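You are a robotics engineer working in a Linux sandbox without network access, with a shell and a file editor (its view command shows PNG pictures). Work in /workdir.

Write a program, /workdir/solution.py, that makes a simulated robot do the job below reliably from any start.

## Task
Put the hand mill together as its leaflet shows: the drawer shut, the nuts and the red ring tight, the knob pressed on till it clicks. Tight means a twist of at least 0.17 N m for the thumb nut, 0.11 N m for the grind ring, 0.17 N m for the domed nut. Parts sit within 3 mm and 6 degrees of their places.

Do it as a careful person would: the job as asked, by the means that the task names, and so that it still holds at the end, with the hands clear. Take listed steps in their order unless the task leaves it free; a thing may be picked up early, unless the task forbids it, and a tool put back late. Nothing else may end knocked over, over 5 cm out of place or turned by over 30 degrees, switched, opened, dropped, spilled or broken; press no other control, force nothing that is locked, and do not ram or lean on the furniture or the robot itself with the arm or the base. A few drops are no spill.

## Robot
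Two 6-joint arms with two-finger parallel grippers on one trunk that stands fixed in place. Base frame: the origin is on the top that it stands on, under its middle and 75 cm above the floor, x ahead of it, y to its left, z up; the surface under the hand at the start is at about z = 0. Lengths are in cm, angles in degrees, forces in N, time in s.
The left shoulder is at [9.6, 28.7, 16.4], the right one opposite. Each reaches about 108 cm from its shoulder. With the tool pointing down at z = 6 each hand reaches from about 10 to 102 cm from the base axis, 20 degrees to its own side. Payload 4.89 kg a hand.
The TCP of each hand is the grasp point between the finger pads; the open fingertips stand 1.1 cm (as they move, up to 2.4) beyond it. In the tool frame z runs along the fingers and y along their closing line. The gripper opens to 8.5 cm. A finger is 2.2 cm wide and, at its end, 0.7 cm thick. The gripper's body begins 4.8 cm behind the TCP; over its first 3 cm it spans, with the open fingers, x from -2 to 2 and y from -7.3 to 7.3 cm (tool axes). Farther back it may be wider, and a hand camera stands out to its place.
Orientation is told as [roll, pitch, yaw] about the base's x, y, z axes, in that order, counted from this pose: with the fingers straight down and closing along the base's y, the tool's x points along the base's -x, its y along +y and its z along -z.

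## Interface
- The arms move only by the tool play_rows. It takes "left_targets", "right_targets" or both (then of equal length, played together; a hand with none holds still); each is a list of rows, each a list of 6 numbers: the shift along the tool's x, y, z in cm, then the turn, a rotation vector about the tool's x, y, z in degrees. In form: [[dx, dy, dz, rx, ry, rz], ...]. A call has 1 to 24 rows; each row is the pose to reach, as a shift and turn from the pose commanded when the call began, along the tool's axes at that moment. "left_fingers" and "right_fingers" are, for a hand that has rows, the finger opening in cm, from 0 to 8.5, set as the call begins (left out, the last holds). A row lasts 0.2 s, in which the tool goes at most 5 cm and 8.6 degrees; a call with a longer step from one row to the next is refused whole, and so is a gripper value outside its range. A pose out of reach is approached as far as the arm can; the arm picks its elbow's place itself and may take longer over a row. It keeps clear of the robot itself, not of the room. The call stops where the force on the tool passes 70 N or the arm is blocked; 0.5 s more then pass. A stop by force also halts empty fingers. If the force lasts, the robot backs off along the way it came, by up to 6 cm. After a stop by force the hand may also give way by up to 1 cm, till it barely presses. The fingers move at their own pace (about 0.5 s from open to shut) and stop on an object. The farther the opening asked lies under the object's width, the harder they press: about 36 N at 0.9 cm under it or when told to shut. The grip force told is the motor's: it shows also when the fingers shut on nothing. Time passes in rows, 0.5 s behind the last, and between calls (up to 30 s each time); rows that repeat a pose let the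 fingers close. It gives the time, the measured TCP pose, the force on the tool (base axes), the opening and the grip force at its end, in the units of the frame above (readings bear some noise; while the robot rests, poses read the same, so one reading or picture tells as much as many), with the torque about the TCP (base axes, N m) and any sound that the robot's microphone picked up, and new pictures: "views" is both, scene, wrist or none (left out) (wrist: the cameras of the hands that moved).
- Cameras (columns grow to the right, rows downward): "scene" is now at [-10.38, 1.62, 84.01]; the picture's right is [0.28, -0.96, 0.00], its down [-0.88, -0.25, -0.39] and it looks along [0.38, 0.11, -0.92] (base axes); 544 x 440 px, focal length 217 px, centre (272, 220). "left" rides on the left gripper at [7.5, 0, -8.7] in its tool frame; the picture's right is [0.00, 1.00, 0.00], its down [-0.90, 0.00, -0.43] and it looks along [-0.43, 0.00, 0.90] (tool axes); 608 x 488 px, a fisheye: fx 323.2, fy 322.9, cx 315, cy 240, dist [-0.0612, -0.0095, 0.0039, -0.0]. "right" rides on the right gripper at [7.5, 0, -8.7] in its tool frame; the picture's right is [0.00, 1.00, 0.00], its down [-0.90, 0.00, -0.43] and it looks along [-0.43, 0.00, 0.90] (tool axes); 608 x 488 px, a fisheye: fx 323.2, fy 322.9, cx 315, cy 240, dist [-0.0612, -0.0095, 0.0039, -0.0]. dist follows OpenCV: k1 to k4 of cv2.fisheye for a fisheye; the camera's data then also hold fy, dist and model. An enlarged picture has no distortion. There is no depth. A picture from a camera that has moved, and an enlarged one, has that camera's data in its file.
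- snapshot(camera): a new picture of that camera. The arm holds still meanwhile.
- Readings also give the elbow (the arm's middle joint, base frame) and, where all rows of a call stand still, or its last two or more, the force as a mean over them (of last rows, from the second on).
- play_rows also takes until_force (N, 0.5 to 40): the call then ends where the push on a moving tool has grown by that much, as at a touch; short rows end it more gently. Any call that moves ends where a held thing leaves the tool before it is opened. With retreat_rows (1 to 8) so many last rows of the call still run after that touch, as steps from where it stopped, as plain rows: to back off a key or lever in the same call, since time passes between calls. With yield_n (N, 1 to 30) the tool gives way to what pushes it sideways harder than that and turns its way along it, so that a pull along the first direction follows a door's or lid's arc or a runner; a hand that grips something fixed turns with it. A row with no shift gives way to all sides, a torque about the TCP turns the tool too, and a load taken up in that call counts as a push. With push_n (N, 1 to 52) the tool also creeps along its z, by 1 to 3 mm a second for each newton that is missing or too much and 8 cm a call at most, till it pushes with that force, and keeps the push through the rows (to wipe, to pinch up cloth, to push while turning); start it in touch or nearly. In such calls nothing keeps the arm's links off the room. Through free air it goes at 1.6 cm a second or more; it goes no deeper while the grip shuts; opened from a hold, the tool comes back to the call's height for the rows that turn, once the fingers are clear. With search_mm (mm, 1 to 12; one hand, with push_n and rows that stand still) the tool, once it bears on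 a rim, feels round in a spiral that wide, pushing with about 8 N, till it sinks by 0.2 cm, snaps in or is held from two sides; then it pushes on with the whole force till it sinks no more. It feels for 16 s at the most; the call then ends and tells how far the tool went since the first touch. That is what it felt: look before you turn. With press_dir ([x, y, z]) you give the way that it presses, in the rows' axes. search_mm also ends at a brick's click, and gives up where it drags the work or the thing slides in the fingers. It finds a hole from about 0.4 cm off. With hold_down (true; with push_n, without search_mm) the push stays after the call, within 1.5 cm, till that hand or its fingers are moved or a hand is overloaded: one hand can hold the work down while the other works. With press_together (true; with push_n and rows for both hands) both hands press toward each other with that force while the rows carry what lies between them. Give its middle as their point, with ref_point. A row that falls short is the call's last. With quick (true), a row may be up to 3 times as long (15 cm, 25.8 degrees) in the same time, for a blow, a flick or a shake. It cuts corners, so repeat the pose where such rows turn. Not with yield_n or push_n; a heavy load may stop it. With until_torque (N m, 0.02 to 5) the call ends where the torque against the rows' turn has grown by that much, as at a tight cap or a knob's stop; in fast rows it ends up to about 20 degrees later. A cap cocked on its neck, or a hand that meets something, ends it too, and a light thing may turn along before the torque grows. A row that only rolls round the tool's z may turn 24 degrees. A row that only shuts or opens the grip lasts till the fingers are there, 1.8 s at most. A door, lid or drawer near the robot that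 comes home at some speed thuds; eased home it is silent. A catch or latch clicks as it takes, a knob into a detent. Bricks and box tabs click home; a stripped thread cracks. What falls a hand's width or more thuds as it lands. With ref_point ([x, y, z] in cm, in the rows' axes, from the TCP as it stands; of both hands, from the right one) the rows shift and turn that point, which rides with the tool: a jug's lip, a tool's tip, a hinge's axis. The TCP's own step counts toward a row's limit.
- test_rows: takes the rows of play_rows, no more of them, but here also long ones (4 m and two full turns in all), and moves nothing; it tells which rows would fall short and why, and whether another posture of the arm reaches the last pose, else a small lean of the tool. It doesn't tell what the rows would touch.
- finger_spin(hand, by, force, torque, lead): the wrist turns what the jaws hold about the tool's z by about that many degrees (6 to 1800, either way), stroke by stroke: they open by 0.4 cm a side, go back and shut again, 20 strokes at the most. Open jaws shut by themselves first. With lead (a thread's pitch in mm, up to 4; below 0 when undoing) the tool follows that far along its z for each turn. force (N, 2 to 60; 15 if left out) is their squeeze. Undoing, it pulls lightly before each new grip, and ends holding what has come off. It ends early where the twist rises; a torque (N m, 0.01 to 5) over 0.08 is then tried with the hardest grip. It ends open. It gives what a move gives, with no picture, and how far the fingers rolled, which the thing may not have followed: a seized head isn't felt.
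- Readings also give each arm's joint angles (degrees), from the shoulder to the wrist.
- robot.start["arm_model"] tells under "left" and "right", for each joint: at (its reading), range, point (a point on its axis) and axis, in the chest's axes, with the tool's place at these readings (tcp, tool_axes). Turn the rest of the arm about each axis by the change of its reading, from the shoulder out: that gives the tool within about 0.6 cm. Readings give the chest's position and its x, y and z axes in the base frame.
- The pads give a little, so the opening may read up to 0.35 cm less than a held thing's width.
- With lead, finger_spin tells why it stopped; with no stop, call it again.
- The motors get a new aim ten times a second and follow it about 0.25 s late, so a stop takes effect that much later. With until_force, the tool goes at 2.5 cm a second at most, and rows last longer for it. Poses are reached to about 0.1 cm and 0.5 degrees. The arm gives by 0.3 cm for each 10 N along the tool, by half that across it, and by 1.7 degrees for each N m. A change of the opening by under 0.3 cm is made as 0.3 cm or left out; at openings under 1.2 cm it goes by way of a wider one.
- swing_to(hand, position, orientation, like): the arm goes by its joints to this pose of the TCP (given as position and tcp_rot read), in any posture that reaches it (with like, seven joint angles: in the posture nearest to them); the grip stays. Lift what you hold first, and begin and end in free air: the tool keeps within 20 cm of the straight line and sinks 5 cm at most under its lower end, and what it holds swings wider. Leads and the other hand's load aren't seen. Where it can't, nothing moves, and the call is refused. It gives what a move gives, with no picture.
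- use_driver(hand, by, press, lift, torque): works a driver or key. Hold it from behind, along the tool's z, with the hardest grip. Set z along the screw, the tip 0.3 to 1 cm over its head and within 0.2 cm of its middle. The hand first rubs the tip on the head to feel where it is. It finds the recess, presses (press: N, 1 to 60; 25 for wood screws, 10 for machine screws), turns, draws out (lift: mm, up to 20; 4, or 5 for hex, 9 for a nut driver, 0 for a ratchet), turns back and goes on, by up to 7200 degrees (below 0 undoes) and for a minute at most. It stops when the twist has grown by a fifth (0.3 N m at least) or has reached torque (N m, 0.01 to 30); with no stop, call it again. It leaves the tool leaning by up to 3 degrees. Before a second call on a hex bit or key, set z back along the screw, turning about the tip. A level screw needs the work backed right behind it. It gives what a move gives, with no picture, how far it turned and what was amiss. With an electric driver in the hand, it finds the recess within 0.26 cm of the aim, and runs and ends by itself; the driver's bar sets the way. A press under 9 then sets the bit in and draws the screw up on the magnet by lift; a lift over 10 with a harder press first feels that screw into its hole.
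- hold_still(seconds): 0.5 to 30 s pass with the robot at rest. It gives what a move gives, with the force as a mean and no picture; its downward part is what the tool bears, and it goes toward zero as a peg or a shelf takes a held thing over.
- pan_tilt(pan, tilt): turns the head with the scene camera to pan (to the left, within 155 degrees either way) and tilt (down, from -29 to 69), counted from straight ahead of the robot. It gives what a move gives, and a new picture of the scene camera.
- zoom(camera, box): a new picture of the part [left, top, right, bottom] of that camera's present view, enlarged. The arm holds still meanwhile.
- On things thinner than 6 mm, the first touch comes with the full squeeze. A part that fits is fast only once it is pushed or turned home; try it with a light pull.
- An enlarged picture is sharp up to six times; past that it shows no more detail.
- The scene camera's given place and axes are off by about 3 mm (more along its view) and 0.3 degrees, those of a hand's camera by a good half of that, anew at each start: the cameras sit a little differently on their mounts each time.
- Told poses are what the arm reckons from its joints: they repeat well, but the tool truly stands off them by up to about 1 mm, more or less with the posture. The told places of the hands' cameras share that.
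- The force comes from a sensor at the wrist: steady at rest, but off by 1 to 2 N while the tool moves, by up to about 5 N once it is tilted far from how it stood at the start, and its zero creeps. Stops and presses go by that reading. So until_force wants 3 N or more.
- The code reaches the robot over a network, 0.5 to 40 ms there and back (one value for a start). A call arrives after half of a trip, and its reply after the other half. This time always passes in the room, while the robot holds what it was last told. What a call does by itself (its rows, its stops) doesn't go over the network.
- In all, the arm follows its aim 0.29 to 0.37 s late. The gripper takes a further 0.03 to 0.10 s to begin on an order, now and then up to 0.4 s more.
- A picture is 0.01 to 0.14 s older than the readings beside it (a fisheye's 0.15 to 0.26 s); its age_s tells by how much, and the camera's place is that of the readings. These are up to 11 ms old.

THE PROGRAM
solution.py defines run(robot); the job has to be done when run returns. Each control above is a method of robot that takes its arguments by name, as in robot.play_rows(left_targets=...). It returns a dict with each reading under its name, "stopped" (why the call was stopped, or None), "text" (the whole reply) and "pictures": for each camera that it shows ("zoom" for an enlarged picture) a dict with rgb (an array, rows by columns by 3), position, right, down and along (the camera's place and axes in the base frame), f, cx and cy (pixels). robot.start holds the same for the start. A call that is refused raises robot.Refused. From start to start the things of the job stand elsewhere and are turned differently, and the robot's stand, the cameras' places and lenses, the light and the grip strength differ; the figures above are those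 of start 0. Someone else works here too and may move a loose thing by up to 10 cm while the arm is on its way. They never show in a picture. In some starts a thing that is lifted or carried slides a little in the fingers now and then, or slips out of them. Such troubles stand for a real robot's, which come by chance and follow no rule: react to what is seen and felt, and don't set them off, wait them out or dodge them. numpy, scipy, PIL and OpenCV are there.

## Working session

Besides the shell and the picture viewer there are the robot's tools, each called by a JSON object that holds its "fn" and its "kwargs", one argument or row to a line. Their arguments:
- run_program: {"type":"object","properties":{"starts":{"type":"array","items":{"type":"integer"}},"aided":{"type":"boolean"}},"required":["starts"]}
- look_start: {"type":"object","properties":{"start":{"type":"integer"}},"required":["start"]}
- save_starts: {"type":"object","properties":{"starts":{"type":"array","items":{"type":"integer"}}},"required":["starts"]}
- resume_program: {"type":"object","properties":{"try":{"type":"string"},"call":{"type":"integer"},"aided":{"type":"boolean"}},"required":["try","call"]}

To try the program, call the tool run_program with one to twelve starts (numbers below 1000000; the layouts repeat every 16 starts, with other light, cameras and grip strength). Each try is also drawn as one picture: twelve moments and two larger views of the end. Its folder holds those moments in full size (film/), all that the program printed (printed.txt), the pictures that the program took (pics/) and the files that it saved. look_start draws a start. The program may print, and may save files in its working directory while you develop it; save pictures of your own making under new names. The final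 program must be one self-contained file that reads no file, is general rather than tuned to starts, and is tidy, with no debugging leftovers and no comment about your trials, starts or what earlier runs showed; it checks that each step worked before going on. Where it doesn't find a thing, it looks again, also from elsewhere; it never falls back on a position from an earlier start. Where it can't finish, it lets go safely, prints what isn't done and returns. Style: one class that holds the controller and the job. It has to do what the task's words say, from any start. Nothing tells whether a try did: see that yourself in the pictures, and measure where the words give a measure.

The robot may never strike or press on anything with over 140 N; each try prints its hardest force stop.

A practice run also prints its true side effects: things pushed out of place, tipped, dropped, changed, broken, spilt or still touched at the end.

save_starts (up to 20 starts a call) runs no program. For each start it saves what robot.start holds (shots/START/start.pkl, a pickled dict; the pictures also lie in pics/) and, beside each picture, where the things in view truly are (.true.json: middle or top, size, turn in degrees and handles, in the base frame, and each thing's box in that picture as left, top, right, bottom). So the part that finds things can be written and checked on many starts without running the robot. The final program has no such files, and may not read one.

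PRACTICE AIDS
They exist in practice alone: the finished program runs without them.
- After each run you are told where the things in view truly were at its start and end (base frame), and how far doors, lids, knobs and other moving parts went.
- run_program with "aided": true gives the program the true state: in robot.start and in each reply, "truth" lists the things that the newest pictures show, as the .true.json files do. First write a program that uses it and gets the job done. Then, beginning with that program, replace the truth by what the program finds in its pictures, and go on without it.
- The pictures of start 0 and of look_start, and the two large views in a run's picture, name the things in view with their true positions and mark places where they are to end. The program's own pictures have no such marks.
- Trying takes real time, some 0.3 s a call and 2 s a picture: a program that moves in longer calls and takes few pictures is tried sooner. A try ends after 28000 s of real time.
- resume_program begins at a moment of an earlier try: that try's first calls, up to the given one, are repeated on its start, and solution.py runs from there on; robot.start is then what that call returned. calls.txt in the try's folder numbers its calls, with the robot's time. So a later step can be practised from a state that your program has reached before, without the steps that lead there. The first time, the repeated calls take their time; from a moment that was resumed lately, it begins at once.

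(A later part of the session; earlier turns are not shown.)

{"fn": "run_program", "kwargs": {
  "starts": [6015,6016,6017,6018,6019,6021,6023,6024,6025,6028,6029,6030],
  "aided": true
}}

```text
start 6015: the program ran to its end; ended at 2012 s after 905 calls; force stops 0; side effects: none; picture: runs/079_start6015/film.png
truly, at the start (base frame, cm): mill case middle [36.8, 10.1, 6.9], turned 138.0 degrees; grounds drawer middle [23.2, 32.2, 1.9], turned 26.0 degrees; mill spindle middle [38.7, -21.1, 6.8], turned -90.0 degrees; cone burr middle [50.2, -7.1, 0.9], turned -29.0 degrees; ring burr middle [22.1, 44.6, 0.9], turned -66.0 degrees; bean hopper middle [21.0, 5.1, 2.1], turned -63.0 degrees; bearing bridge middle [57.7, 38.5, 0.9], turned -178.0 degrees; mill spring middle [26.3, -22.9, 2.0], turned -135.0 degrees; spring collar middle [51.2, -18.9, 0.4], turned 88.0 degrees; mill crank middle [21.2, -14.0, 1.1], turned -55.0 degrees; thumb nut middle [46.0, -1.9, 0.7], turned -15.0 degrees; thumb nut middle [49.1, 12.4, 0.7], turned -109.0 degrees; grind ring middle [22.6, -5.4, 0.7], turned 31.0 degrees; domed nut middle [37.1, -15.0, 2.3], turned 127.0 degrees; crank knob middle [32.8, -23.2, 2.9], turned 70.0 degrees; hand mill leaflet middle [64.2, 13.0, 13.3], turned -90.0 degrees
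truly, at the end (base frame, cm): mill case middle [36.5, 10.0, 6.9], turned 135.0 degrees; grounds drawer middle [37.3, 10.9, 2.9], turned 135.0 degrees; mill spindle middle [36.5, 10.0, 11.8], turned -45.0 degrees; cone burr middle [36.5, 9.9, 7.5], turned 6.0 degrees; ring burr middle [36.4, 10.0, 7.5], turned -9.0 degrees; bean hopper middle [36.4, 10.0, 9.7], turned -69.0 degrees; bearing bridge middle [36.5, 9.9, 12.7], turned 135.0 degrees; mill spring middle [36.4, 9.9, 14.7], turned -73.0 degrees; spring collar middle [36.5, 9.9, 15.7], turned 128.0 degrees; mill crank middle [33.8, 12.6, 17.2], turned 136.0 degrees; thumb nut middle [40.2, 6.2, 13.3], turned -19.0 degrees; thumb nut middle [32.7, 13.7, 13.3], turned -100.0 degrees; grind ring middle [36.5, 9.9, 13.4], turned 10.0 degrees; domed nut middle [36.5, 10.0, 17.9], turned 41.0 degrees; crank knob middle [31.1, 15.3, 18.3], turned 52.0 degrees; hand mill leaflet middle [64.2, 13.0, 13.3], turned -90.0 degrees
truly, parts that move: pizza box lid flap turns from 90 (shut) to 0 (open) degrees: 0 at the start, 0 to 0 on the way, 0 at the end; pizza box right lid wing turns from 90 (shut) to 0 (open) degrees: 0 at the start, 0 to 0 on the way, 0 at the end
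trying again: the cone did not come up
trying again: the left hand did not arrive: stopped in row 1 (left hand): the held thing left the tool; the co
The hand mill is put together.

start 6016: the program ran to its end; ended at 1568 s after 694 calls; force stops 0; side effects: none; picture: runs/079_start6016/film.png
truly, at the start (base frame, cm): mill case middle [32.0, 9.6, 6.9], turned -90.0 degrees; grounds drawer middle [14.9, 19.7, 1.9], turned 104.0 degrees; mill spindle middle [40.3, -19.5, 6.8], turned -90.0 degrees; cone burr middle [47.2, 18.5, 0.9], turned -140.0 degrees; ring burr middle [37.9, 22.3, 0.9], turned 6.0 degrees; bean hopper middle [17.6, 33.6, 2.1], turned 178.0 degrees; bearing bridge middle [30.9, 36.1, 0.9], turned 14.0 degrees; mill spring middle [33.9, -5.8, 2.0], turned 103.0 degrees; spring collar middle [12.6, -14.9, 0.4], turned -154.0 degrees; mill crank middle [46.4, -14.7, 1.1], turned 82.0 degrees; thumb nut middle [43.5, 3.4, 0.7], turned 156.0 degrees; thumb nut middle [22.7, 0.6, 0.7], turned 12.0 degrees; grind ring middle [21.1, -12.1, 0.7], turned -67.0 degrees; domed nut middle [51.6, -1.8, 0.9], turned 15.0 degrees; crank knob middle [28.8, -26.1, 1.5], turned 108.0 degrees; dispenser tap leaflet middle [64.2, -50.0, 13.3], turned -90.0 degrees
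truly, at the end (base frame, cm): mill case middle [32.2, 9.5, 6.9], turned -97.0 degrees; grounds drawer middle [31.0, 9.7, 2.9], turned -97.0 degrees; mill spindle middle [32.2, 9.6, 11.8], turned -98.0 degrees; cone burr middle [32.2, 9.6, 7.5], turned -147.0 degrees; ring burr middle [32.2, 9.5, 7.5], turned -10.0 degrees; bean hopper middle [32.2, 9.5, 9.7], turned 147.0 degrees; bearing bridge middle [32.2, 9.6, 12.7], turned 83.0 degrees; mill spring middle [32.2, 9.6, 14.7], turned 113.0 degrees; spring collar middle [32.2, 9.6, 15.7], turned -127.0 degrees; mill crank middle [31.7, 5.9, 17.2], turned -98.0 degrees; thumb nut middle [32.9, 14.8, 13.3], turned 161.0 degrees; thumb nut middle [31.5, 4.3, 13.3], turned -20.0 degrees; grind ring middle [32.2, 9.6, 13.4], turned -60.0 degrees; domed nut middle [32.2, 9.6, 17.9], turned -30.0 degrees; crank knob middle [31.1, 2.1, 18.3], turned 96.0 degrees
truly, parts that move: pizza box lid flap turns from 90 (shut) to 0 (open) degrees: 0 at the start, 0 to 0 on the way, 0 at the end
trying again: the crank did not come up
trying again: the crank is not where it was
The hand mill is put together.

start 6017: the program ran to its end; ended at 1274 s after 561 calls; force stops 0; side effects: none; picture: runs/079_start6017/film.png
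truly, at the start (base frame, cm): mill case middle [32.4, 13.8, 6.9], turned -85.0 degrees; grounds drawer middle [21.6, 30.5, 1.9], turned 150.0 degrees; mill spindle middle [38.4, -15.1, 6.8], turned -89.0 degrees; cone burr middle [51.1, 17.5, 0.9], turned -118.0 degrees; ring burr middle [43.6, 27.3, 0.9], turned -126.0 degrees; bean hopper middle [27.8, 48.3, 2.1], turned 74.0 degrees; bearing bridge middle [50.7, 47.8, 0.9], turned 161.0 degrees; mill spring middle [32.8, -26.7, 0.6], turned -32.0 degrees; spring collar middle [37.1, -28.7, 0.4], turned -89.0 degrees; mill crank middle [48.9, -18.7, 1.1], turned -111.0 degrees; thumb nut middle [40.9, -1.6, 2.1], turned -121.0 degrees; thumb nut middle [27.7, -7.8, 2.1], turned 16.0 degrees; grind ring middle [22.1, -12.6, 0.7], turned -175.0 degrees; domed nut middle [49.6, 6.5, 0.9], turned 43.0 degrees; crank knob middle [41.9, -24.1, 1.5], turned -176.0 degrees; hand mill leaflet middle [64.2, 18.0, 13.3], turned -90.0 degrees
truly, at the end (base frame, cm): mill case middle [38.0, 8.5, 7.6], turned -100.0 degrees; grounds drawer middle [36.8, 8.2, 3.6], turned -100.0 degrees; mill spindle middle [38.2, 9.2, 12.4], turned -82.0 degrees; ring burr middle [38.1, 8.6, 8.2], turned -112.0 degrees; bean hopper middle [38.1, 8.8, 10.4], turned 0.0 degrees; bearing bridge middle [38.2, 9.3, 13.4], turned 80.0 degrees; mill spring middle [32.8, -26.7, 0.6], turned -32.0 degrees; spring collar middle [37.1, -28.7, 0.4], turned -89.0 degrees; mill crank middle [48.9, -18.7, 1.1], turned -111.0 degrees; thumb nut middle [40.9, -1.6, 2.1], turned -121.0 degrees; thumb nut middle [26.9, -8.5, 2.1], turned 18.0 degrees; grind ring middle [22.1, -12.6, 0.7], turned -175.0 degrees; domed nut middle [49.6, 6.5, 0.9], turned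 43.0 degrees; crank knob middle [41.9, -24.1, 1.5], turned -176.0 degrees; dispenser tap leaflet middle [64.2, -45.0, 13.3], turned -90.0 degrees
truly, parts that move: pizza box lid flap turns from 90 (shut) to 0 (open) degrees: 0 at the start, 0 to 0 on the way, 0 at the end
trying again: the mill is not where it was
trying again: the case is not where it seemed to be
trying again: the case is not where it seemed to be
trying again: the case is not where it seemed to be
trying again: the case is not where it seemed to be
trying again: the case is not where it seemed to be
trying again: the case is not where it seemed to be
Stopped because the case is not where it seemed to be. Not done: screw the first nut tight; screw the second n
trying again: the case is not where it seemed to be
trying again: the case is not where it seemed to be
trying again: the case is not where it seemed to be
trying again: the case is not where it seemed to be
trying again: the case is not where it seemed to be
trying again: the case is not where it seemed to be
trying again: the case is not where it seemed to be

start 6018: the program ran to its end; ended at 1493 s after 669 calls; force stops 0; side effects: none; picture: runs/079_start6018/film.png
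truly, at the start (base frame, cm): mill case middle [26.7, 14.5, 6.9], turned 97.0 degrees; grounds drawer middle [42.7, 14.1, 1.9], turned 103.0 degrees; mill spindle middle [42.8, -14.8, 6.8], turned -93.0 degrees; cone burr middle [40.3, 31.6, 0.9], turned 156.0 degrees; ring burr middle [39.5, 42.2, 0.9], turned -154.0 degrees; bean hopper middle [22.4, 48.8, 2.1], turned 51.0 degrees; bearing bridge middle [32.0, 33.2, 0.9], turned -89.0 degrees; mill spring middle [21.6, -2.0, 0.6], turned 30.0 degrees; spring collar middle [23.9, -23.0, 0.4], turned -23.0 degrees; mill crank middle [38.1, -24.8, 1.1], turned 45.0 degrees; thumb nut middle [50.9, -3.1, 0.7], turned -159.0 degrees; thumb nut middle [45.4, -21.0, 0.7], turned 7.0 degrees; grind ring middle [21.1, 26.7, 0.7], turned -76.0 degrees; domed nut middle [19.1, 2.4, 0.9], turned 80.0 degrees; crank knob middle [36.8, -3.2, 2.9], turned 59.0 degrees; hand mill leaflet middle [64.8, 18.1, 13.3], turned -91.0 degrees
truly, at the end (base frame, cm): mill case middle [26.5, 14.6, 6.9], turned 94.0 degrees; grounds drawer middle [27.8, 14.7, 2.9], turned 94.0 degrees; mill spindle middle [26.5, 14.6, 11.8], turned 3.0 degrees; cone burr middle [26.5, 14.5, 7.5], turned -93.0 degrees; ring burr middle [26.6, 14.5, 7.5], turned -138.0 degrees; bean hopper middle [26.6, 14.5, 9.7], turned -8.0 degrees; bearing bridge middle [26.5, 14.6, 12.7], turned -86.0 degrees; mill spring middle [26.5, 14.6, 14.7], turned 45.0 degrees; spring collar middle [26.5, 14.6, 15.7], turned 7.0 degrees; mill crank middle [26.2, 18.3, 17.2], turned 94.0 degrees; thumb nut middle [26.2, 19.8, 13.3], turned 159.0 degrees; thumb nut middle [26.8, 9.3, 13.3], turned 23.0 degrees; grind ring middle [26.5, 14.6, 13.4], turned -45.0 degrees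; domed nut middle [26.5, 14.7, 17.9], turned 133.0 degrees; crank knob middle [25.9, 22.2, 18.3], turned 128.0 degrees; dispenser tap leaflet middle [64.2, -45.0, 13.3], turned -90.0 degrees
truly, parts that move: pizza box lid flap turns from 90 (shut) to 0 (open) degrees: 0 at the start, 0 to 0 on the way, 0 at the end
The hand mill is put together.

start 6019: the program ran to its end; ended at 1554 s after 665 calls; force stops 0; side effects: none; picture: runs/079_start6019/film.png
truly, at the start (base frame, cm): mill case middle [39.4, 17.4, 6.9], turned 149.0 degrees; grounds drawer middle [18.6, 25.0, 1.9], turned 123.0 degrees; mill spindle middle [37.3, -23.8, 6.8], turned -92.0 degrees; cone burr middle [20.7, 7.8, 0.9], turned 108.0 degrees; ring burr middle [36.9, 42.8, 0.9], turned -115.0 degrees; bean hopper middle [27.5, 43.2, 2.1], turned -159.0 degrees; bearing bridge middle [49.2, 40.4, 0.9], turned 93.0 degrees; mill spring middle [21.5, 15.3, 0.6], turned 160.0 degrees; spring collar middle [21.4, -11.4, 0.4], turned 167.0 degrees; mill crank middle [48.8, -4.8, 1.1], turned 48.0 degrees; thumb nut middle [25.8, -27.6, 0.7], turned -168.0 degrees; thumb nut middle [22.8, -0.9, 0.7], turned 7.0 degrees; grind ring middle [32.2, -10.4, 2.1], turned -176.0 degrees; domed nut middle [39.8, -18.6, 2.3], turned -167.0 degrees; crank knob middle [30.1, 4.6, 1.5], turned -160.0 degrees; hand mill leaflet middle [64.1, 19.9, 13.3], turned -89.0 degrees
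truly, at the end (base frame, cm): mill case middle [39.2, 17.3, 6.9], turned 147.0 degrees; grounds drawer middle [39.9, 18.3, 2.9], turned 147.0 degrees; mill spindle middle [39.2, 17.3, 11.8], turned -124.0 degrees; cone burr middle [39.2, 17.3, 7.5], turned 144.0 degrees; ring burr middle [39.2, 17.3, 7.5], turned -52.0 degrees; bean hopper middle [39.1, 17.4, 9.7], turned -148.0 degrees; bearing bridge middle [39.3, 17.3, 12.7], turned -33.0 degrees; mill spring middle [39.2, 17.3, 14.7], turned 145.0 degrees; spring collar middle [39.2, 17.3, 15.7], turned 160.0 degrees; mill crank middle [36.2, 19.4, 17.2], turned 147.0 degrees; thumb nut middle [34.8, 20.2, 13.3], turned -123.0 degrees; thumb nut middle [43.6, 14.4, 13.3], turned -29.0 degrees; grind ring middle [39.3, 17.3, 13.4], turned 145.0 degrees; domed nut middle [39.3, 17.4, 17.9], turned -172.0 degrees; crank knob middle [32.9, 21.6, 18.3], turned 167.0 degrees
truly, parts that move: pizza box lid flap turns from 90 (shut) to 0 (open) degrees: 0 at the start, 0 to 0 on the way, 0 at the end
trying again: the cone was missed
The hand mill is put together.

start 6021: the program ran to its end; ended at 3592 s after 1168 calls; force stops 0; side effects: none; picture: runs/079_start6021/film.png
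truly, at the start (base frame, cm): mill case middle [35.2, 12.7, 6.9], turned 23.0 degrees; grounds drawer middle [6.9, 21.2, 1.9], turned -166.0 degrees; mill spindle middle [40.3, -19.5, 6.8], turned -90.0 degrees; cone burr middle [32.1, 28.5, 0.9], turned -162.0 degrees; ring burr middle [48.8, 17.1, 0.9], turned 29.0 degrees; bean hopper middle [42.6, 43.1, 2.1], turned 85.0 degrees; bearing bridge middle [41.7, 32.0, 0.9], turned 162.0 degrees; mill spring middle [14.6, 6.5, 0.6], turned -156.0 degrees; spring collar middle [46.7, -2.8, 0.4], turned -52.0 degrees; mill crank middle [36.5, -29.3, 1.1], turned 175.0 degrees; thumb nut middle [21.3, 11.4, 0.7], turned 6.0 degrees; thumb nut middle [37.3, -9.1, 2.1], turned -175.0 degrees; grind ring middle [48.5, 2.5, 0.7], turned 177.0 degrees; domed nut middle [33.4, -24.6, 0.9], turned -23.0 degrees; crank knob middle [47.9, -10.3, 1.5], turned 123.0 degrees; hand mill leaflet middle [64.2, 13.0, 13.3], turned -90.0 degrees
truly, at the end (base frame, cm): mill case middle [31.9, 16.9, 6.9], turned 51.0 degrees; grounds drawer middle [32.9, 16.1, 2.9], turned 51.0 degrees; mill spindle middle [31.9, 16.9, 11.8], turned 49.0 degrees; cone burr middle [32.0, 16.9, 7.5], turned -144.0 degrees; ring burr middle [32.0, 16.9, 7.5], turned 26.0 degrees; bean hopper middle [32.0, 17.0, 9.7], turned -5.0 degrees; bearing bridge middle [31.9, 16.9, 12.7], turned -128.0 degrees; mill spring middle [31.9, 16.9, 14.7], turned -158.0 degrees; spring collar middle [31.9, 16.9, 15.7], turned 15.0 degrees; mill crank middle [34.3, 19.8, 17.2], turned 50.0 degrees; thumb nut middle [35.3, 21.0, 13.3], turned -36.0 degrees; thumb nut middle [28.6, 12.7, 13.3], turned -164.0 degrees; grind ring middle [31.9, 16.9, 13.4], turned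 -158.0 degrees; domed nut middle [31.9, 17.0, 17.9], turned 1.0 degrees; crank knob middle [36.8, 22.8, 18.3], turned -160.0 degrees
truly, parts that move: pizza box lid flap turns from 90 (shut) to 0 (open) degrees: 0 at the start, 0 to 0 on the way, 0 at the end; pizza box lid turns from 90 (shut) to 0 (open) degrees: 0 at the start, 0 to 0 on the way, 0 at the end; pizza box left lid wing turns from 90 (shut) to 0 (open) degrees: 0 at the start, 0 to 0 on the way, 0 at the end
trying again: the left hand did not arrive: stopped in row 6 (left hand): the held thing left the tool; the co
trying again: the drawer is nowhere to be seen
trying again: the drawer is nowhere to be seen
trying again: the drawer is nowhere to be seen
trying again: the drawer is nowhere to be seen
The hand mill is put together.

start 6023: the program ran to its end; ended at 2062 s after 896 calls; force stops 0; side effects: none; picture: runs/079_start6023/film.png
truly, at the start (base frame, cm): mill case middle [26.9, 24.4, 6.9], turned 122.0 degrees; grounds drawer middle [44.4, 23.6, 1.9], turned -113.0 degrees; mill spindle middle [40.3, -19.5, 6.8], turned -90.0 degrees; cone burr middle [49.9, -15.4, 0.9], turned 40.0 degrees; ring burr middle [48.9, -1.5, 0.9], turned 115.0 degrees; bean hopper middle [33.7, 41.6, 2.1], turned 101.0 degrees; bearing bridge middle [49.3, 44.2, 0.9], turned 113.0 degrees; spring collar middle [48.6, -21.9, 0.4], turned -164.0 degrees; mill crank middle [20.0, -6.7, 1.1], turned -16.0 degrees; thumb nut middle [30.9, 0.4, 0.7], turned 103.0 degrees; thumb nut middle [42.9, 14.3, 0.7], turned 12.0 degrees; grind ring middle [33.5, 9.2, 0.7], turned 1.0 degrees; domed nut middle [20.1, 6.7, 0.9], turned -148.0 degrees; crank knob middle [29.4, -25.3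, 1.5], turned 73.0 degrees; hand mill leaflet middle [64.2, 13.0, 13.3], turned -90.0 degrees; mill parts board middle [34.8, -11.5, 1.1], turned -90.0 degrees
truly, at the end (base frame, cm): mill case middle [26.0, 24.4, 6.9], turned 118.0 degrees; grounds drawer middle [27.1, 24.9, 2.9], turned 118.0 degrees; mill spindle middle [26.0, 24.4, 11.8], turned 28.0 degrees; cone burr middle [26.1, 24.4, 7.5], turned 125.0 degrees; ring burr middle [26.0, 24.5, 7.5], turned 111.0 degrees; bean hopper middle [26.0, 24.5, 9.7], turned 100.0 degrees; bearing bridge middle [26.1, 24.4, 12.7], turned 118.0 degrees; mill spring middle [26.1, 24.4, 14.7], turned -123.0 degrees; spring collar middle [26.1, 24.4, 15.7], turned -115.0 degrees; mill crank middle [24.3, 27.6, 17.2], turned 119.0 degrees; thumb nut middle [28.5, 19.7, 13.3], turned 129.0 degrees; thumb nut middle [23.5, 29.1, 13.3], turned -12.0 degrees; grind ring middle [26.1, 24.4, 13.4], turned -48.0 degrees; domed nut middle [26.0, 24.4, 17.9], turned 27.0 degrees; crank knob middle [22.4, 31.0, 18.3], turned -108.0 degrees
truly, parts that move: pizza box lid flap turns from 90 (shut) to 0 (open) degrees: 0 at the start, 0 to 0 on the way, 0 at the end
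trying again: the drawer was met too early
trying again: the right hand did not arrive: stopped in row 15 (right hand): the held thing left the tool; the
trying again: the spindle was missed
trying again: the burr did not come up
trying again: the crank did not come up
The hand mill is put together.

start 6024: the program ran to its end; ended at 1656 s after 747 calls; force stops 0; side effects: none; picture: runs/079_start6024/film.png
truly, at the start (base frame, cm): mill case middle [35.4, 8.8, 6.9], turned 70.0 degrees; grounds drawer middle [19.3, 28.0, 1.9], turned 148.0 degrees; mill spindle middle [40.4, -22.6, 6.8], turned -94.0 degrees; cone burr middle [44.5, -25.8, 1.5], turned -144.0 degrees; ring burr middle [38.7, 29.1, 0.9], turned -43.0 degrees; bean hopper middle [32.3, 38.6, 2.1], turned 91.0 degrees; bearing bridge middle [33.8, 47.9, 0.9], turned 179.0 degrees; mill spring middle [17.6, -4.5, 0.6], turned -144.0 degrees; spring collar middle [47.8, -1.8, 0.4], turned 101.0 degrees; mill crank middle [19.5, 4.2, 1.1], turned 135.0 degrees; thumb nut middle [30.3, -28.6, 0.7], turned -158.0 degrees; thumb nut middle [47.8, 8.8, 0.7], turned 82.0 degrees; grind ring middle [45.6, 24.3, 0.7], turned -3.0 degrees; domed nut middle [30.4, -16.4, 2.3], turned 61.0 degrees; crank knob middle [25.4, -17.9, 1.5], turned 43.0 degrees; hand mill leaflet middle [64.2, 6.8, 13.3], turned -90.0 degrees
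truly, at the end (base frame, cm): mill case middle [33.3, 9.5, 6.9], turned 110.0 degrees; grounds drawer middle [34.5, 9.9, 2.9], turned 110.0 degrees; mill spindle middle [33.4, 9.5, 11.8], turned 18.0 degrees; cone burr middle [33.3, 9.5, 7.5], turned 43.0 degrees; ring burr middle [33.3, 9.5, 7.5], turned -10.0 degrees; bean hopper middle [33.3, 9.6, 9.7], turned 66.0 degrees; bearing bridge middle [33.4, 9.4, 12.7], turned 110.0 degrees; mill spring middle [33.4, 9.4, 14.7], turned -125.0 degrees; spring collar middle [33.4, 9.5, 15.7], turned 107.0 degrees; mill crank middle [32.2, 13.0, 17.2], turned 109.0 degrees; thumb nut middle [31.5, 14.5, 13.3], turned -109.0 degrees; thumb nut middle [35.1, 4.5, 13.3], turned 45.0 degrees; grind ring middle [33.4, 9.4, 13.4], turned -21.0 degrees; domed nut middle [33.4, 9.5, 17.9], turned 129.0 degrees; crank knob middle [30.9, 16.7, 18.3], turned 123.0 degrees
truly, parts that move: pizza box lid flap turns from 90 (shut) to 0 (open) degrees: 0 at the start, 0 to 0 on the way, 0 at the end
trying again: the cone did not come up
The hand mill is put together.

start 6025: the program ran to its end; ended at 1725 s after 731 calls; force stops 0; side effects: none; picture: runs/079_start6025/film.png
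truly, at the start (base frame, cm): mill case middle [31.6, 11.0, 6.9], turned -93.0 degrees; grounds drawer middle [26.6, 26.5, 1.9], turned -76.0 degrees; mill spindle middle [29.9, -19.9, 6.8], turned -78.0 degrees; cone burr middle [25.0, -5.8, 2.3], turned 72.0 degrees; ring burr middle [43.0, 16.1, 0.9], turned 87.0 degrees; bean hopper middle [46.2, 30.5, 2.1], turned -116.0 degrees; bearing bridge middle [24.4, 40.5, 0.9], turned -104.0 degrees; mill spring middle [39.4, -3.7, 0.6], turned 166.0 degrees; spring collar middle [45.2, 5.2, 0.4], turned 154.0 degrees; mill crank middle [20.8, 14.3, 1.1], turned -88.0 degrees; thumb nut middle [42.9, -24.9, 0.7], turned 103.0 degrees; thumb nut middle [17.8, -26.5, 0.7], turned 94.0 degrees; grind ring middle [50.2, 20.3, 0.7], turned -16.0 degrees; domed nut middle [45.3, -19.6, 0.9], turned -55.0 degrees; crank knob middle [15.4, -16.6, 2.9], turned -34.0 degrees; pizza box lid flap middle [38.5, 58.5, 0.2], turned to 0.0 degrees (shut 90.0, open 0.0)
truly, at the end (base frame, cm): mill case middle [32.1, 11.2, 6.9], turned -100.0 degrees; grounds drawer middle [30.9, 11.3, 2.9], turned -100.0 degrees; mill spindle middle [32.1, 11.1, 11.8], turned -103.0 degrees; cone burr middle [32.1, 11.2, 7.5], turned -22.0 degrees; ring burr middle [32.1, 11.1, 7.5], turned 115.0 degrees; bean hopper middle [32.1, 11.1, 9.7], turned -163.0 degrees; bearing bridge middle [32.1, 11.2, 12.7], turned -101.0 degrees; mill spring middle [32.1, 11.2, 14.7], turned 177.0 degrees; spring collar middle [32.1, 11.1, 15.7], turned 164.0 degrees; mill crank middle [31.4, 7.5, 17.2], turned -100.0 degrees; thumb nut middle [31.1, 5.9, 13.3], turned 95.0 degrees; thumb nut middle [33.1, 16.4, 13.3], turned -53.0 degrees; grind ring middle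 [32.1, 11.2, 13.4], turned -48.0 degrees; domed nut middle [32.1, 11.1, 17.9], turned -59.0 degrees; crank knob middle [30.7, 3.6, 18.3], turned -15.0 degrees
truly, parts that move: pizza box lid flap turns from 90 (shut) to 0 (open) degrees: 0 at the start, 0 to 0 on the way, 0 at the end
trying again: the left hand has no clear way
trying again: the left hand has no clear way
trying again: the left hand has no clear way
trying again: the left hand has no clear way
trying again: the knob is not where it was
The hand mill is put together.

start 6028: the program ran to its end; ended at 1609 s after 740 calls; force stops 0; side effects: none; picture: runs/079_start6028/film.png
truly, at the start (base frame, cm): mill case middle [21.1, 30.3, 6.9], turned 144.0 degrees; grounds drawer middle [26.0, 51.2, 1.9], turned 109.0 degrees; mill spindle middle [40.3, 0.5, 6.8], turned -90.0 degrees; cone burr middle [48.0, 41.1, 0.9], turned 31.0 degrees; ring burr middle [46.6, 53.1, 0.9], turned -75.0 degrees; bean hopper middle [11.1, 61.5, 2.1], turned -113.0 degrees; bearing bridge middle [39.9, 61.2, 0.9], turned 174.0 degrees; mill spring middle [38.8, 25.6, 0.6], turned -156.0 degrees; spring collar middle [41.9, 39.9, 0.4], turned -175.0 degrees; mill crank middle [47.7, 21.9, 1.1], turned -71.0 degrees; thumb nut middle [32.0, 14.6, 2.1], turned 31.0 degrees; thumb nut middle [21.0, 1.3, 0.7], turned -41.0 degrees; grind ring middle [45.4, -3.8, 0.7], turned -21.0 degrees; domed nut middle [31.7, -3.3, 1.1], turned 169.0 degrees; crank knob middle [24.9, -4.2, 1.5], turned -83.0 degrees; hand mill leaflet middle [64.1, 33.9, 13.3], turned -90.0 degrees
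truly, at the end (base frame, cm): mill case middle [33.0, 29.2, 6.9], turned 170.0 degrees; grounds drawer middle [33.3, 30.4, 2.9], turned 170.0 degrees; mill spindle middle [33.0, 29.2, 11.8], turned -100.0 degrees; cone burr middle [33.0, 29.1, 7.5], turned -77.0 degrees; ring burr middle [33.0, 29.2, 7.5], turned -145.0 degrees; bean hopper middle [33.1, 29.2, 9.7], turned -144.0 degrees; bearing bridge middle [33.1, 29.2, 12.7], turned 170.0 degrees; mill spring middle [33.1, 29.2, 14.7], turned 177.0 degrees; spring collar middle [33.0, 29.2, 15.7], turned -166.0 degrees; mill crank middle [29.4, 29.8, 17.2], turned 171.0 degrees; thumb nut middle [38.2, 28.3, 13.3], turned 38.0 degrees; thumb nut middle [27.8, 30.1, 13.3], turned -49.0 degrees; grind ring middle [33.1, 29.2, 13.4], turned 19.0 degrees; domed nut middle [33.0, 29.2, 17.9], turned -82.0 degrees; crank knob middle [25.6, 30.4, 18.3], turned -51.0 degrees; dispenser tap leaflet middle [64.2, -30.0, 13.3], turned -90.0 degrees
truly, parts that move: pizza box lid flap turns from 90 (shut) to 0 (open) degrees: 0 at the start, 0 to 0 on the way, 0 at the end
The hand mill is put together.

start 6029: the program ran to its end; ended at 1885 s after 823 calls; force stops 0; side effects: none; picture: runs/079_start6029/film.png
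truly, at the start (base frame, cm): mill case middle [36.7, 10.9, 6.9], turned 178.0 degrees; grounds drawer middle [16.2, 28.5, 1.9], turned 48.0 degrees; mill spindle middle [45.5, -20.9, 6.8], turned -79.0 degrees; cone burr middle [38.3, 26.3, 0.9], turned -123.0 degrees; ring burr middle [23.7, 40.6, 0.9], turned 49.0 degrees; bean hopper middle [15.0, 7.8, 2.1], turned -65.0 degrees; bearing bridge middle [37.8, 35.3, 0.9], turned 131.0 degrees; mill spring middle [47.9, 21.3, 0.6], turned 56.0 degrees; spring collar middle [21.4, -23.8, 0.4], turned 9.0 degrees; mill crank middle [18.6, -4.4, 1.1], turned -34.0 degrees; thumb nut middle [38.4, -29.4, 0.7], turned -99.0 degrees; thumb nut middle [47.9, 2.7, 0.7], turned 177.0 degrees; grind ring middle [50.2, 27.3, 0.7], turned 77.0 degrees; domed nut middle [35.0, -20.8, 2.3], turned -21.0 degrees; crank knob middle [19.0, -17.5, 1.5], turned -89.0 degrees; hand mill leaflet middle [64.2, 12.9, 13.3], turned -91.0 degrees
truly, at the end (base frame, cm): mill case middle [36.5, 10.7, 6.9], turned 174.0 degrees; grounds drawer middle [36.6, 11.9, 2.9], turned 174.0 degrees; mill spindle middle [36.5, 10.7, 11.8], turned -96.0 degrees; cone burr middle [36.5, 10.7, 7.5], turned 122.0 degrees; ring burr middle [36.5, 10.8, 7.5], turned -12.0 degrees; bean hopper middle [36.4, 10.8, 9.7], turned -37.0 degrees; bearing bridge middle [36.6, 10.7, 12.7], turned -6.0 degrees; mill spring middle [36.6, 10.7, 14.7], turned 43.0 degrees; spring collar middle [36.5, 10.7, 15.7], turned 57.0 degrees; mill crank middle [32.9, 11.1, 17.2], turned 174.0 degrees; thumb nut middle [41.8, 10.2, 13.3], turned -147.0 degrees; thumb nut middle [31.2, 11.2, 13.3], turned 172.0 degrees; grind ring middle [36.6, 10.7, 13.4], turned -10.0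 degrees; domed nut middle [36.5, 10.7, 17.9], turned -44.0 degrees; crank knob middle [29.0, 11.5, 18.3], turned -98.0 degrees
truly, parts that move: pizza box lid flap turns from 90 (shut) to 0 (open) degrees: 0 at the start, 0 to 0 on the way, 0 at the end
trying again: the burr was missed
trying again: the right hand did not arrive: stopped in row 8 (right hand): the held thing left the tool; the
trying again: the second nut did not come up
trying again: the ring did not come up
The hand mill is put together.

start 6030: the program ran to its end; ended at 1716 s after 728 calls; force stops 0; side effects: none; picture: runs/079_start6030/film.png
truly, at the start (base frame, cm): mill case middle [38.6, 22.3, 6.9], turned -174.0 degrees; grounds drawer middle [21.9, 17.6, 1.9], turned -56.0 degrees; mill spindle middle [40.3, -14.5, 6.8], turned -90.0 degrees; cone burr middle [39.6, -5.9, 2.3], turned 29.0 degrees; ring burr middle [24.1, 36.1, 0.9], turned 147.0 degrees; bean hopper middle [26.5, 45.1, 2.1], turned 175.0 degrees; bearing bridge middle [50.6, 49.9, 0.9], turned 64.0 degrees; mill spring middle [53.9, -11.6, 0.6], turned -70.0 degrees; spring collar middle [48.4, 4.1, 0.4], turned 132.0 degrees; mill crank middle [24.9, -16.1, 1.1], turned 111.0 degrees; thumb nut middle [41.8, 5.7, 1.1], turned 0.0 degrees; thumb nut middle [32.3, -19.8, 0.7], turned -60.0 degrees; grind ring middle [19.9, -4.2, 0.7], turned -19.0 degrees; domed nut middle [21.9, -6.7, 0.9], turned 142.0 degrees; crank knob middle [45.4, -20.8, 1.5], turned -40.0 degrees; mill parts board middle [34.8, -6.5, 1.1], turned -90.0 degrees
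truly, at the end (base frame, cm): mill case middle [38.7, 22.3, 6.9], turned -177.0 degrees; grounds drawer middle [38.6, 23.6, 2.9], turned -177.0 degrees; mill spindle middle [38.7, 22.4, 11.8], turned -86.0 degrees; cone burr middle [38.7, 22.3, 7.5], turned 61.0 degrees; ring burr middle [38.6, 22.4, 7.5], turned 75.0 degrees; bean hopper middle [38.6, 22.4, 9.7], turned 156.0 degrees; bearing bridge middle [38.7, 22.4, 12.7], turned 3.0 degrees; mill spring middle [38.7, 22.3, 14.7], turned -40.0 degrees; spring collar middle [38.7, 22.4, 15.7], turned 139.0 degrees; mill crank middle [35.0, 22.2, 17.2], turned -176.0 degrees; thumb nut middle [44.0, 22.6, 13.3], turned -43.0 degrees; thumb nut middle [33.4, 22.1, 13.3], turned 30.0 degrees; grind ring middle [38.7, 22.4, 13.4], turned 50.0 degrees; domed nut middle [38.7, 22.4, 17.9], turned -155.0 degrees; crank knob middle [31.1, 21.9, 18.3], turned 13.0 degrees; hand mill leaflet middle [63.2, 21.0, 13.3], turned -89.0 degrees
truly, parts that move: pizza box lid flap turns from 90 (shut) to 0 (open) degrees: 0 at the start, 0 to 0 on the way, 0 at the end
trying again: the crank was missed
The hand mill is put together.
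```

```bash
cd /workdir
ls runs/079_start6017 | head -40; grep -n "trying again\|FAIL\|error" runs/079_start6017/log.txt | head -5 | cut -c1-200; wc -l runs/079_start6017/log.txt
```

```text
calls.txt
dbg
film
film.png
log.txt
pics
printed.txt
solution.py
state_0.pkl
state_1.pkl
state_10.pkl
state_2.pkl
state_3.pkl
state_4.pkl
state_5.pkl
state_6.pkl
state_7.pkl
state_8.pkl
state_9.pkl
151:trying again: the mill is not where it was
158:trying again: the case is not where it seemed to be
162:trying again: the case is not where it seemed to be
166:trying again: the case is not where it seemed to be
170:trying again: the case is not where it seemed to be
208 runs/079_start6017/log.txt
```

View /workdir/runs/079_start6017/film.png

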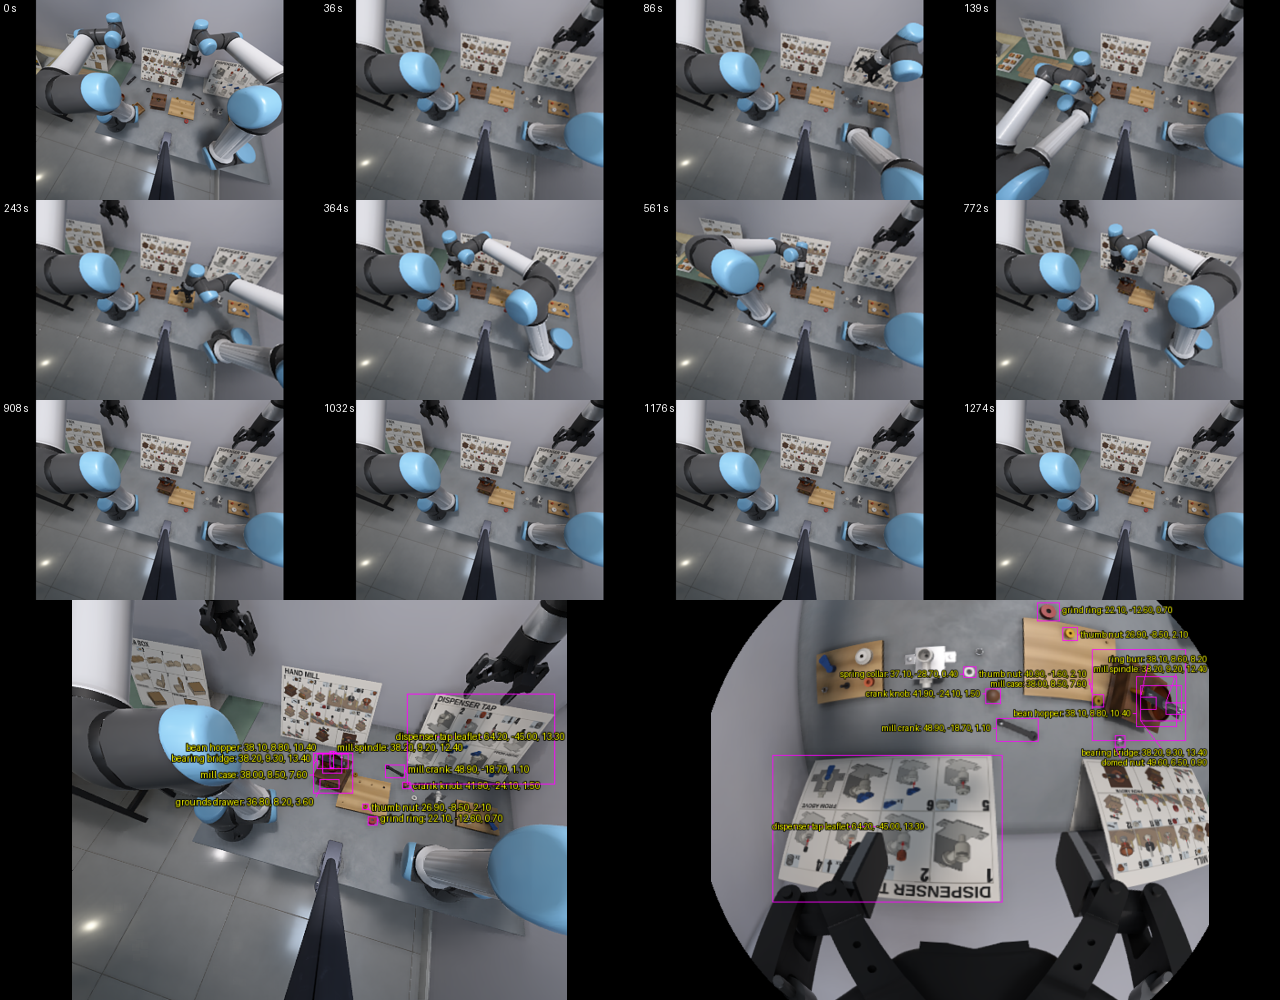

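```bash
cd /workdir; cp /tmp/final_076.py solution.py; sed -n 132,162p runs/079_start6017/log.txt | cut -c1-230; echo; grep -n -B2 -A1 "no clear way\|not where it was" runs/079_start6025/log.txt | cut -c1-200 | head -30
```

```text
#294 697s/832 tip spindle [32.63 13.89 5.40 y-87.4 t0.4] share 0.63 moved [-0.01 -0.    0.05] [-0.07 -0.18  0.  ] | true err [-0.09 -0.11  0.  ] yaw -63 tilt 0
#294 697s/832 sits bridge [32.52 13.95 11.80 y-87.4 t0.6] share 0.82 moved [-0.1   0.05  0.01] [-0.01 -0.62  0.  ] | true err [-0.02 -0.05  0.  ] yaw 93 tilt 0
#294 697s/832 STEP 10 screw the first nut tight
#294 697s/833 plan first nut right lean 0 cost 0.65 [27.70 -7.77 4.12 y-147.2 t180.0] [32.87 8.60 15.91 y-132.4 t180.0]
#298 709s/838 last look first nut [27.74 -7.78 1.39 y-132.2 t0.0] share 0.54 moved [ 0.04 -0.01 -0.  ] [-0.  0. -0.] | true err [-0.04 -0.02  0.01] yaw 16 tilt 0
#303 718s/842 in hand first nut [27.80 -7.81 7.86 y32.8 t0.4] share 0.60 moved [0.02 0.   0.01] [ 0.  0. -0.] | true err [-0.09 -0.09  0.04] yaw 17 tilt 1
#306 725s/850 mill case [32.58 13.81 0.06 y-87.0 t0.0] share 0.76 moved [-0.05 -0.09  0.08] [0.01 0.01 0.34] | true err [ 0.02 -0.01 -0.02] yaw -87 tilt 0
#306 725s/850 tip spindle [32.58 13.81 5.40 y-87.0 t0.3] share 0.62 moved [ 0.    0.   -0.08] [-0.1   0.13 -0.  ] | true err [-0.06 -0.04 -0.  ] yaw -63 tilt 0
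#307 725s/851 in hand first nut [41.04 17.55 18.73 y47.5 t0.3] share 0.57 moved [-0.02 -0.    0.  ] [-0.    0.01 -0.  ] | true err [-0.04 -0.15  0.07] yaw 32 tilt 1
#311 735s/859 lowered first nut 0.66 [32.9, 8.56, 16.67] [0.2, -0.2, 48.1] F [0.7, 0.4, 0.5] T [-0.05, 0.14, 0.01] o 2.11 37.6
#313 737s/861 lowered first nut 0.66 [32.9, 8.56, 16.67] [0.2, -0.2, 48.1] F [0.6, 0.3, 0.3] T [-0.04, 0.1, 0.02] o 2.11 37.9
#315 739s/863 lowered first nut 0.66 [32.9, 8.56, 16.67] [0.2, -0.2, 48.1] F [0.8, 0.3, 0.3] T [-0.06, 0.15, 0.02] o 2.11 37.6
#316 743s/866 felt [32.94, 8.6, 16.67] [0.2, -0.2, 48.1] F [-1.3, 1.0, 9.1] T [0.04, 0.18, 0.0] o 2.11 37.1
#318 745s/868 lowered first nut 0.66 [32.94, 8.61, 16.67] [0.1, -0.1, 48.1] F [0.7, 0.2, 0.2] T [0.0, 0.14, 0.0] o 2.11 37.8
#320 747s/870 lowered first nut 0.66 [32.94, 8.61, 16.67] [0.1, -0.1, 48.1] F [0.7, -0.2, 0.5] T [0.04, 0.12, 0.0] o 2.11 37.6
#322 749s/872 lowered first nut 0.66 [32.94, 8.61, 16.67] [0.1, -0.1, 48.1] F [0.9, 0.3, 0.2] T [-0.02, 0.14, -0.01] o 2.11 38.4
#323 763s/891 felt [32.71, 7.99, 16.1] [0.1, 0.5, 48.8] F [-3.8, -2.7, 7.9] T [-0.05, 0.19, -0.01] o 2.11 38.4 the right tool went since the first touch: [-0.22, -0.61, -0.55]
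#325 765s/893 lowered first nut 0.10 [32.71, 7.99, 16.11] [0.1, 0.5, 48.3] F [0.1, 0.2, 0.2] T [0.01, 0.04, 0.0] o 2.11 37.6
#328 772s/902 mill case [32.42 13.62 -0.00 y-87.1 t0.0] share 0.05 moved [-0.16 -0.19 -0.06] [-0.   -0.   -0.07] | true err [ 5.58 -5.22  0.74] yaw -100 tilt 8
trying again: the mill is not where it was
#336 787s/913 lowered first nut 0.54 [27.82, -7.77, 4.68] [0.0, 0.0, 32.7] F [-0.2, 0.4, 0.4] T [-0.07, -0.02, 0.0] o 2.15 38.0
#338 789s/915 lowered first nut 0.53 [27.82, -7.76, 4.67] [0.0, 0.0, 32.7] F [0.0, 0.1, 0.3] T [-0.03, 0.02, 0.01] o 2.15 37.9
#340 792s/917 lowered first nut 0.52 [27.82, -7.76, 4.66] [0.0, 0.0, 32.7] F [0.0, 0.3, -0.1] T [-0.03, 0.05, 0.01] o 2.15 37.8
#346 799s/925 candidates case [38.08 8.79 0.00 y179.6 t0.0] 0.15 [29.66 17.44 -0.00 y-162.3 t0.0] 0.02
#356 828s/940 quarters [0.3  0.24 0.16 0.15]
#356 828s/940 calibrated case [38.16 8.58 0.03 y-99.5 t0.0] share 0.16 moved [ 0.08 -0.21  0.02] [-0.   -0.01 -9.14] | true err [-0.16 -0.08  0.71] yaw -100 tilt 8
trying again: the case is not where it seemed to be
#364 839s/947 candidates case [38.08 9.53 -0.00 y-177.4 t0.0] 0.16 [45.92 1.65 0.00 y-0.4 t0.0] 0.05
#373 864s/964 quarters [0.3  0.27 0.18 0.13]
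#373 864s/964 calibrated case [38.15 8.64 -0.00 y-100.0 t0.0] share 0.18 moved [ 0.06 -0.89 -0.  ] [  0.     0.   -12.64] | true err [-0.15 -0.14  0.74] yaw -100 tilt 8
trying again: the case is not where it seemed to be

154-#380 940s/1090 STEP 11 screw the second nut tight
155-#380 940s/1096 plan second nut left lean 30 cost 1.525 [18.81 -27.92 2.73 y124.2 t150.0] [33.87 15.85 15.95 y161.6 t150.0]
156:trying again: the left hand has no clear way
157-#386 967s/1138 plan second nut left lean 30 cost 1.525 [18.81 -27.92 2.73 y124.2 t150.0] [33.87 15.85 15.95 y161.6 t150.0]
158:trying again: the left hand has no clear way
159-#390 986s/1163 plan second nut left lean 30 cost 1.525 [18.81 -27.92 2.73 y124.2 t150.0] [33.87 15.85 15.95 y161.6 t150.0]
160:trying again: the left hand has no clear way
161-#394 1003s/1181 plan second nut left lean 30 cost 1.525 [18.81 -27.92 2.73 y124.2 t150.0] [33.87 15.85 15.95 y161.6 t150.0]
162:trying again: the left hand has no clear way
163-#398 1018s/1200 plan second nut right lean 45 cost 1.375 [18.39 -25.42 2.90 y-115.8 t135.0] [33.46 16.63 16.13 y-168.4 t135.0]
--
279-#675 1625s/1711 plan knob left lean 0 cost 0.0 [15.35 -16.54 4.54 y87.0 t180.0] [35.86 4.74 20.15 y119.9 t180.0]
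280-#678 1634s/1714 last look knob [15.52 -16.58 1.40 y102.0 t0.0] share 0.07 moved [ 0.17 -0.04  0.  ] [-0.  0. -0.] | true err [ 0.38 -0.22 -0.  ] yaw -33 tilt 0
281:trying again: the knob is not where it was
282-#689 1651s/1722 still there board [23.22 -13.19 0.00 y-76.2 t0.0] 0.82
```

```bash
cd /workdir; grep -n "def fit_case" -A28 src/*.py | cut -d- -f3- | cut -c1-130; grep -n "def find_mill" -A26 src/*.py | cut -d- -f3- | cut -c1-130;  grep -n "def move_case" -A12 src/*.py | cut -d- -f3- | cut -c1-130; grep -n "def grips_of" -A42 src/*.py | cut -d- -f3- | cut -c1-130
```

```text
src/20_fit.py:208:    def fit_case(self, views, mount_give):
        """Corrects the case's pose, however it is turned, from several close views. Returns the views, their
        camera moved on its mount as far as the give allows."""
        case, give, screens = self.things["case"], (1, 1, 0.03, 0.05, 0.05, 3), self.screens("case", *self.fitted())
        poses, fits = [case.pose @ frame(turn=yaw * Z) for yaw in range(-44, 45, 4)], []
        rough, = self.likeliest(case.form, poses, views, screens, 0.2, grid_round((0, 0), 3, 0.3))
        for quarter in (0, 90 * np.sign(turn_of(case.pose @ inverse(rough))[2] + 0.1)):
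            copies, pose = [Record(**vars(view)) for view in views], rough @ frame(turn=quarter * Z)
            for reaches in ((1.2, 0.9, 0.7, 0.6, 0.5), (0.5, 0.4, 0.3, 0.2, 0.15, 0.1, 0.08, 0.06)):
                pose, share = self.fit(case.form, flat(pose), copies, give, reaches, screens, mount_give=mount_give)
            fits.append((self.agreement(case.form, pose, copies, screens, 0)[0], share, pose, copies))
        self.say("quarters", np.array([one[:2] for one in fits]).T.flatten())
        _, share, pose, views = max(fits, key=lambda one: one[0])
        self.trace("calibrated", case, views, pose, share)
        if share < 0.42:
            raise RuntimeError("the case is not where it seemed to be")
        self.move_case(pose)
        return views

    def openness(self, pose):
        """Above 0 if the case, taken at this pose, shows its opening where it should: two jambs, and no wall's foot."""
        lines = [(np.linspace((x, -5.41, 2.2), (x, -5.41, 4.2), 20), X) for x in (-4.63, 4.63)]
        lines.append((np.linspace((-4, -5.41, FLOOR), (4, -5.41, FLOOR), 20), Z))
        view = self.look(carry(pose, np.vstack([points for points, _ in lines])), 24)
        if view is None:
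            return 0.0

        def brightness(points):
            return np.log(sample(view.rgb, project(view, carry(pose, points))[None]).mean() + 2)
src/50_mount.py:16:    def find_mill(self, hand, near, key):
        """Looks at the mill from about this tool pose, so that the key point shows, and corrects the mill's pose."""
        case, load = self.things["case"], self.load[hand]
        marks = np.vstack([key + 0.7 * heading(np.arange(0, 360, 45)),
                           carry(case.pose, [(x, y, DECK) for x in (-6.4, 0, 6.4) for y in (-6.4, 0, 6.4)]),
                           carry(case.pose, [(x, 0, POST_TIP) for x in (-POST, POST)])])
        obstacles, other, best, lowest = self.obstacles(), self.body(OTHER[hand]), None, np.inf
        for up, back in itertools.product((0, 3, 6, 10, 15), range(-12, 13, 3)):
            pose = shifted(near, up * Z - back * unit(near[:3, 0] * [1, 1, 0]))
            view = Record(**{**vars(self.lens[hand]), "pose": pose @ HAND_CAMERA})
            view.balls = placed(pose, gripper_balls(round(self.opening(hand), 1))[:-8])
            seen = self.in_sight(view, marks, [(load.form, pose @ load.grip, 0.3)] if load else [])
            cost = 3 * (1 - seen[:8].mean()) + 2 * (1 - seen[8:].mean()) + (up + abs(back)) / 25
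            cost += self.over_traps(hand, pose) + self.whim() / 2
            if cost < lowest and self.room(hand, joints_for(hand, [pose]), self.opening(hand), obstacles,
                                           self.carried(hand), other)[0] > 0.8:
                best, lowest = pose, cost
        if best is None or not self.travel(hand, best, needed=False):
            if load or not self.look(marks, 28, hands=[hand]):
                raise RuntimeError(f"the {hand} hand gets to no place to see the mill from")
        self.fit_mill(self.picture(hand, marks))

    def fit_mill(self, view):
        """Corrects the poses of the mill and of the spindle in it by a picture."""
        case, screens = self.things["case"], self.screens("case")
        give, reaches = (0.5, 0.5, 0.03, 0.03, 0.03, 2), (0.9, 0.6, 0.35, 0.2, 0.12, 0.08, 0.06)
        pose, share = self.fit(case.form, flat(case.pose), [view], give, reaches, screens)
src/20_fit.py:244:    def move_case(self, pose):
        """Notes the case's pose, and with it those of the parts on it."""
        change = pose @ inverse(self.things["case"].pose)
        for name in ("case", *self.fitted()):
            self.things[name].pose = change @ self.things[name].pose

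src/05_things.py:201:def grips_of(kind):
    """The ways to hold a part: each pinch with the tool leant, set deeper or set aside, and what that costs."""
    grips = []
    for (point, turns, width, cost), lean, depth, aside in itertools.product(
            pinches_of(kind), range(-180, 180, 15), (1.3, 0.9, 0.65, 0.45, 0.2, 0.05), (0, -0.55, 0.55)):
        steep = abs(lean) > 45 and (kind not in BANDS or cost > MAKESHIFT)
        if aside and not lean % 180 or steep and depth not in (0.9, 0.45):
            continue
        for turn in turns:
            pose = frame(point, turn) @ hand_pose(0 * Z, 0, lean) @ frame((-aside, 0, depth - fingertip(width)))
            balls = placed(pose, gripper_balls(round(width, 1)))
            if kind in BANDS or (distance(SHAPES[kind], np.eye(4), balls[:, :3]) > balls[:, 3] - 0.12).all():
                more = (1.3 - depth) + abs(aside) / 2 + MAKESHIFT * steep
                grips.append(Record(point=np.array(point), width=width, lean=lean, pose=pose, cost=cost + more))
    return grips
```

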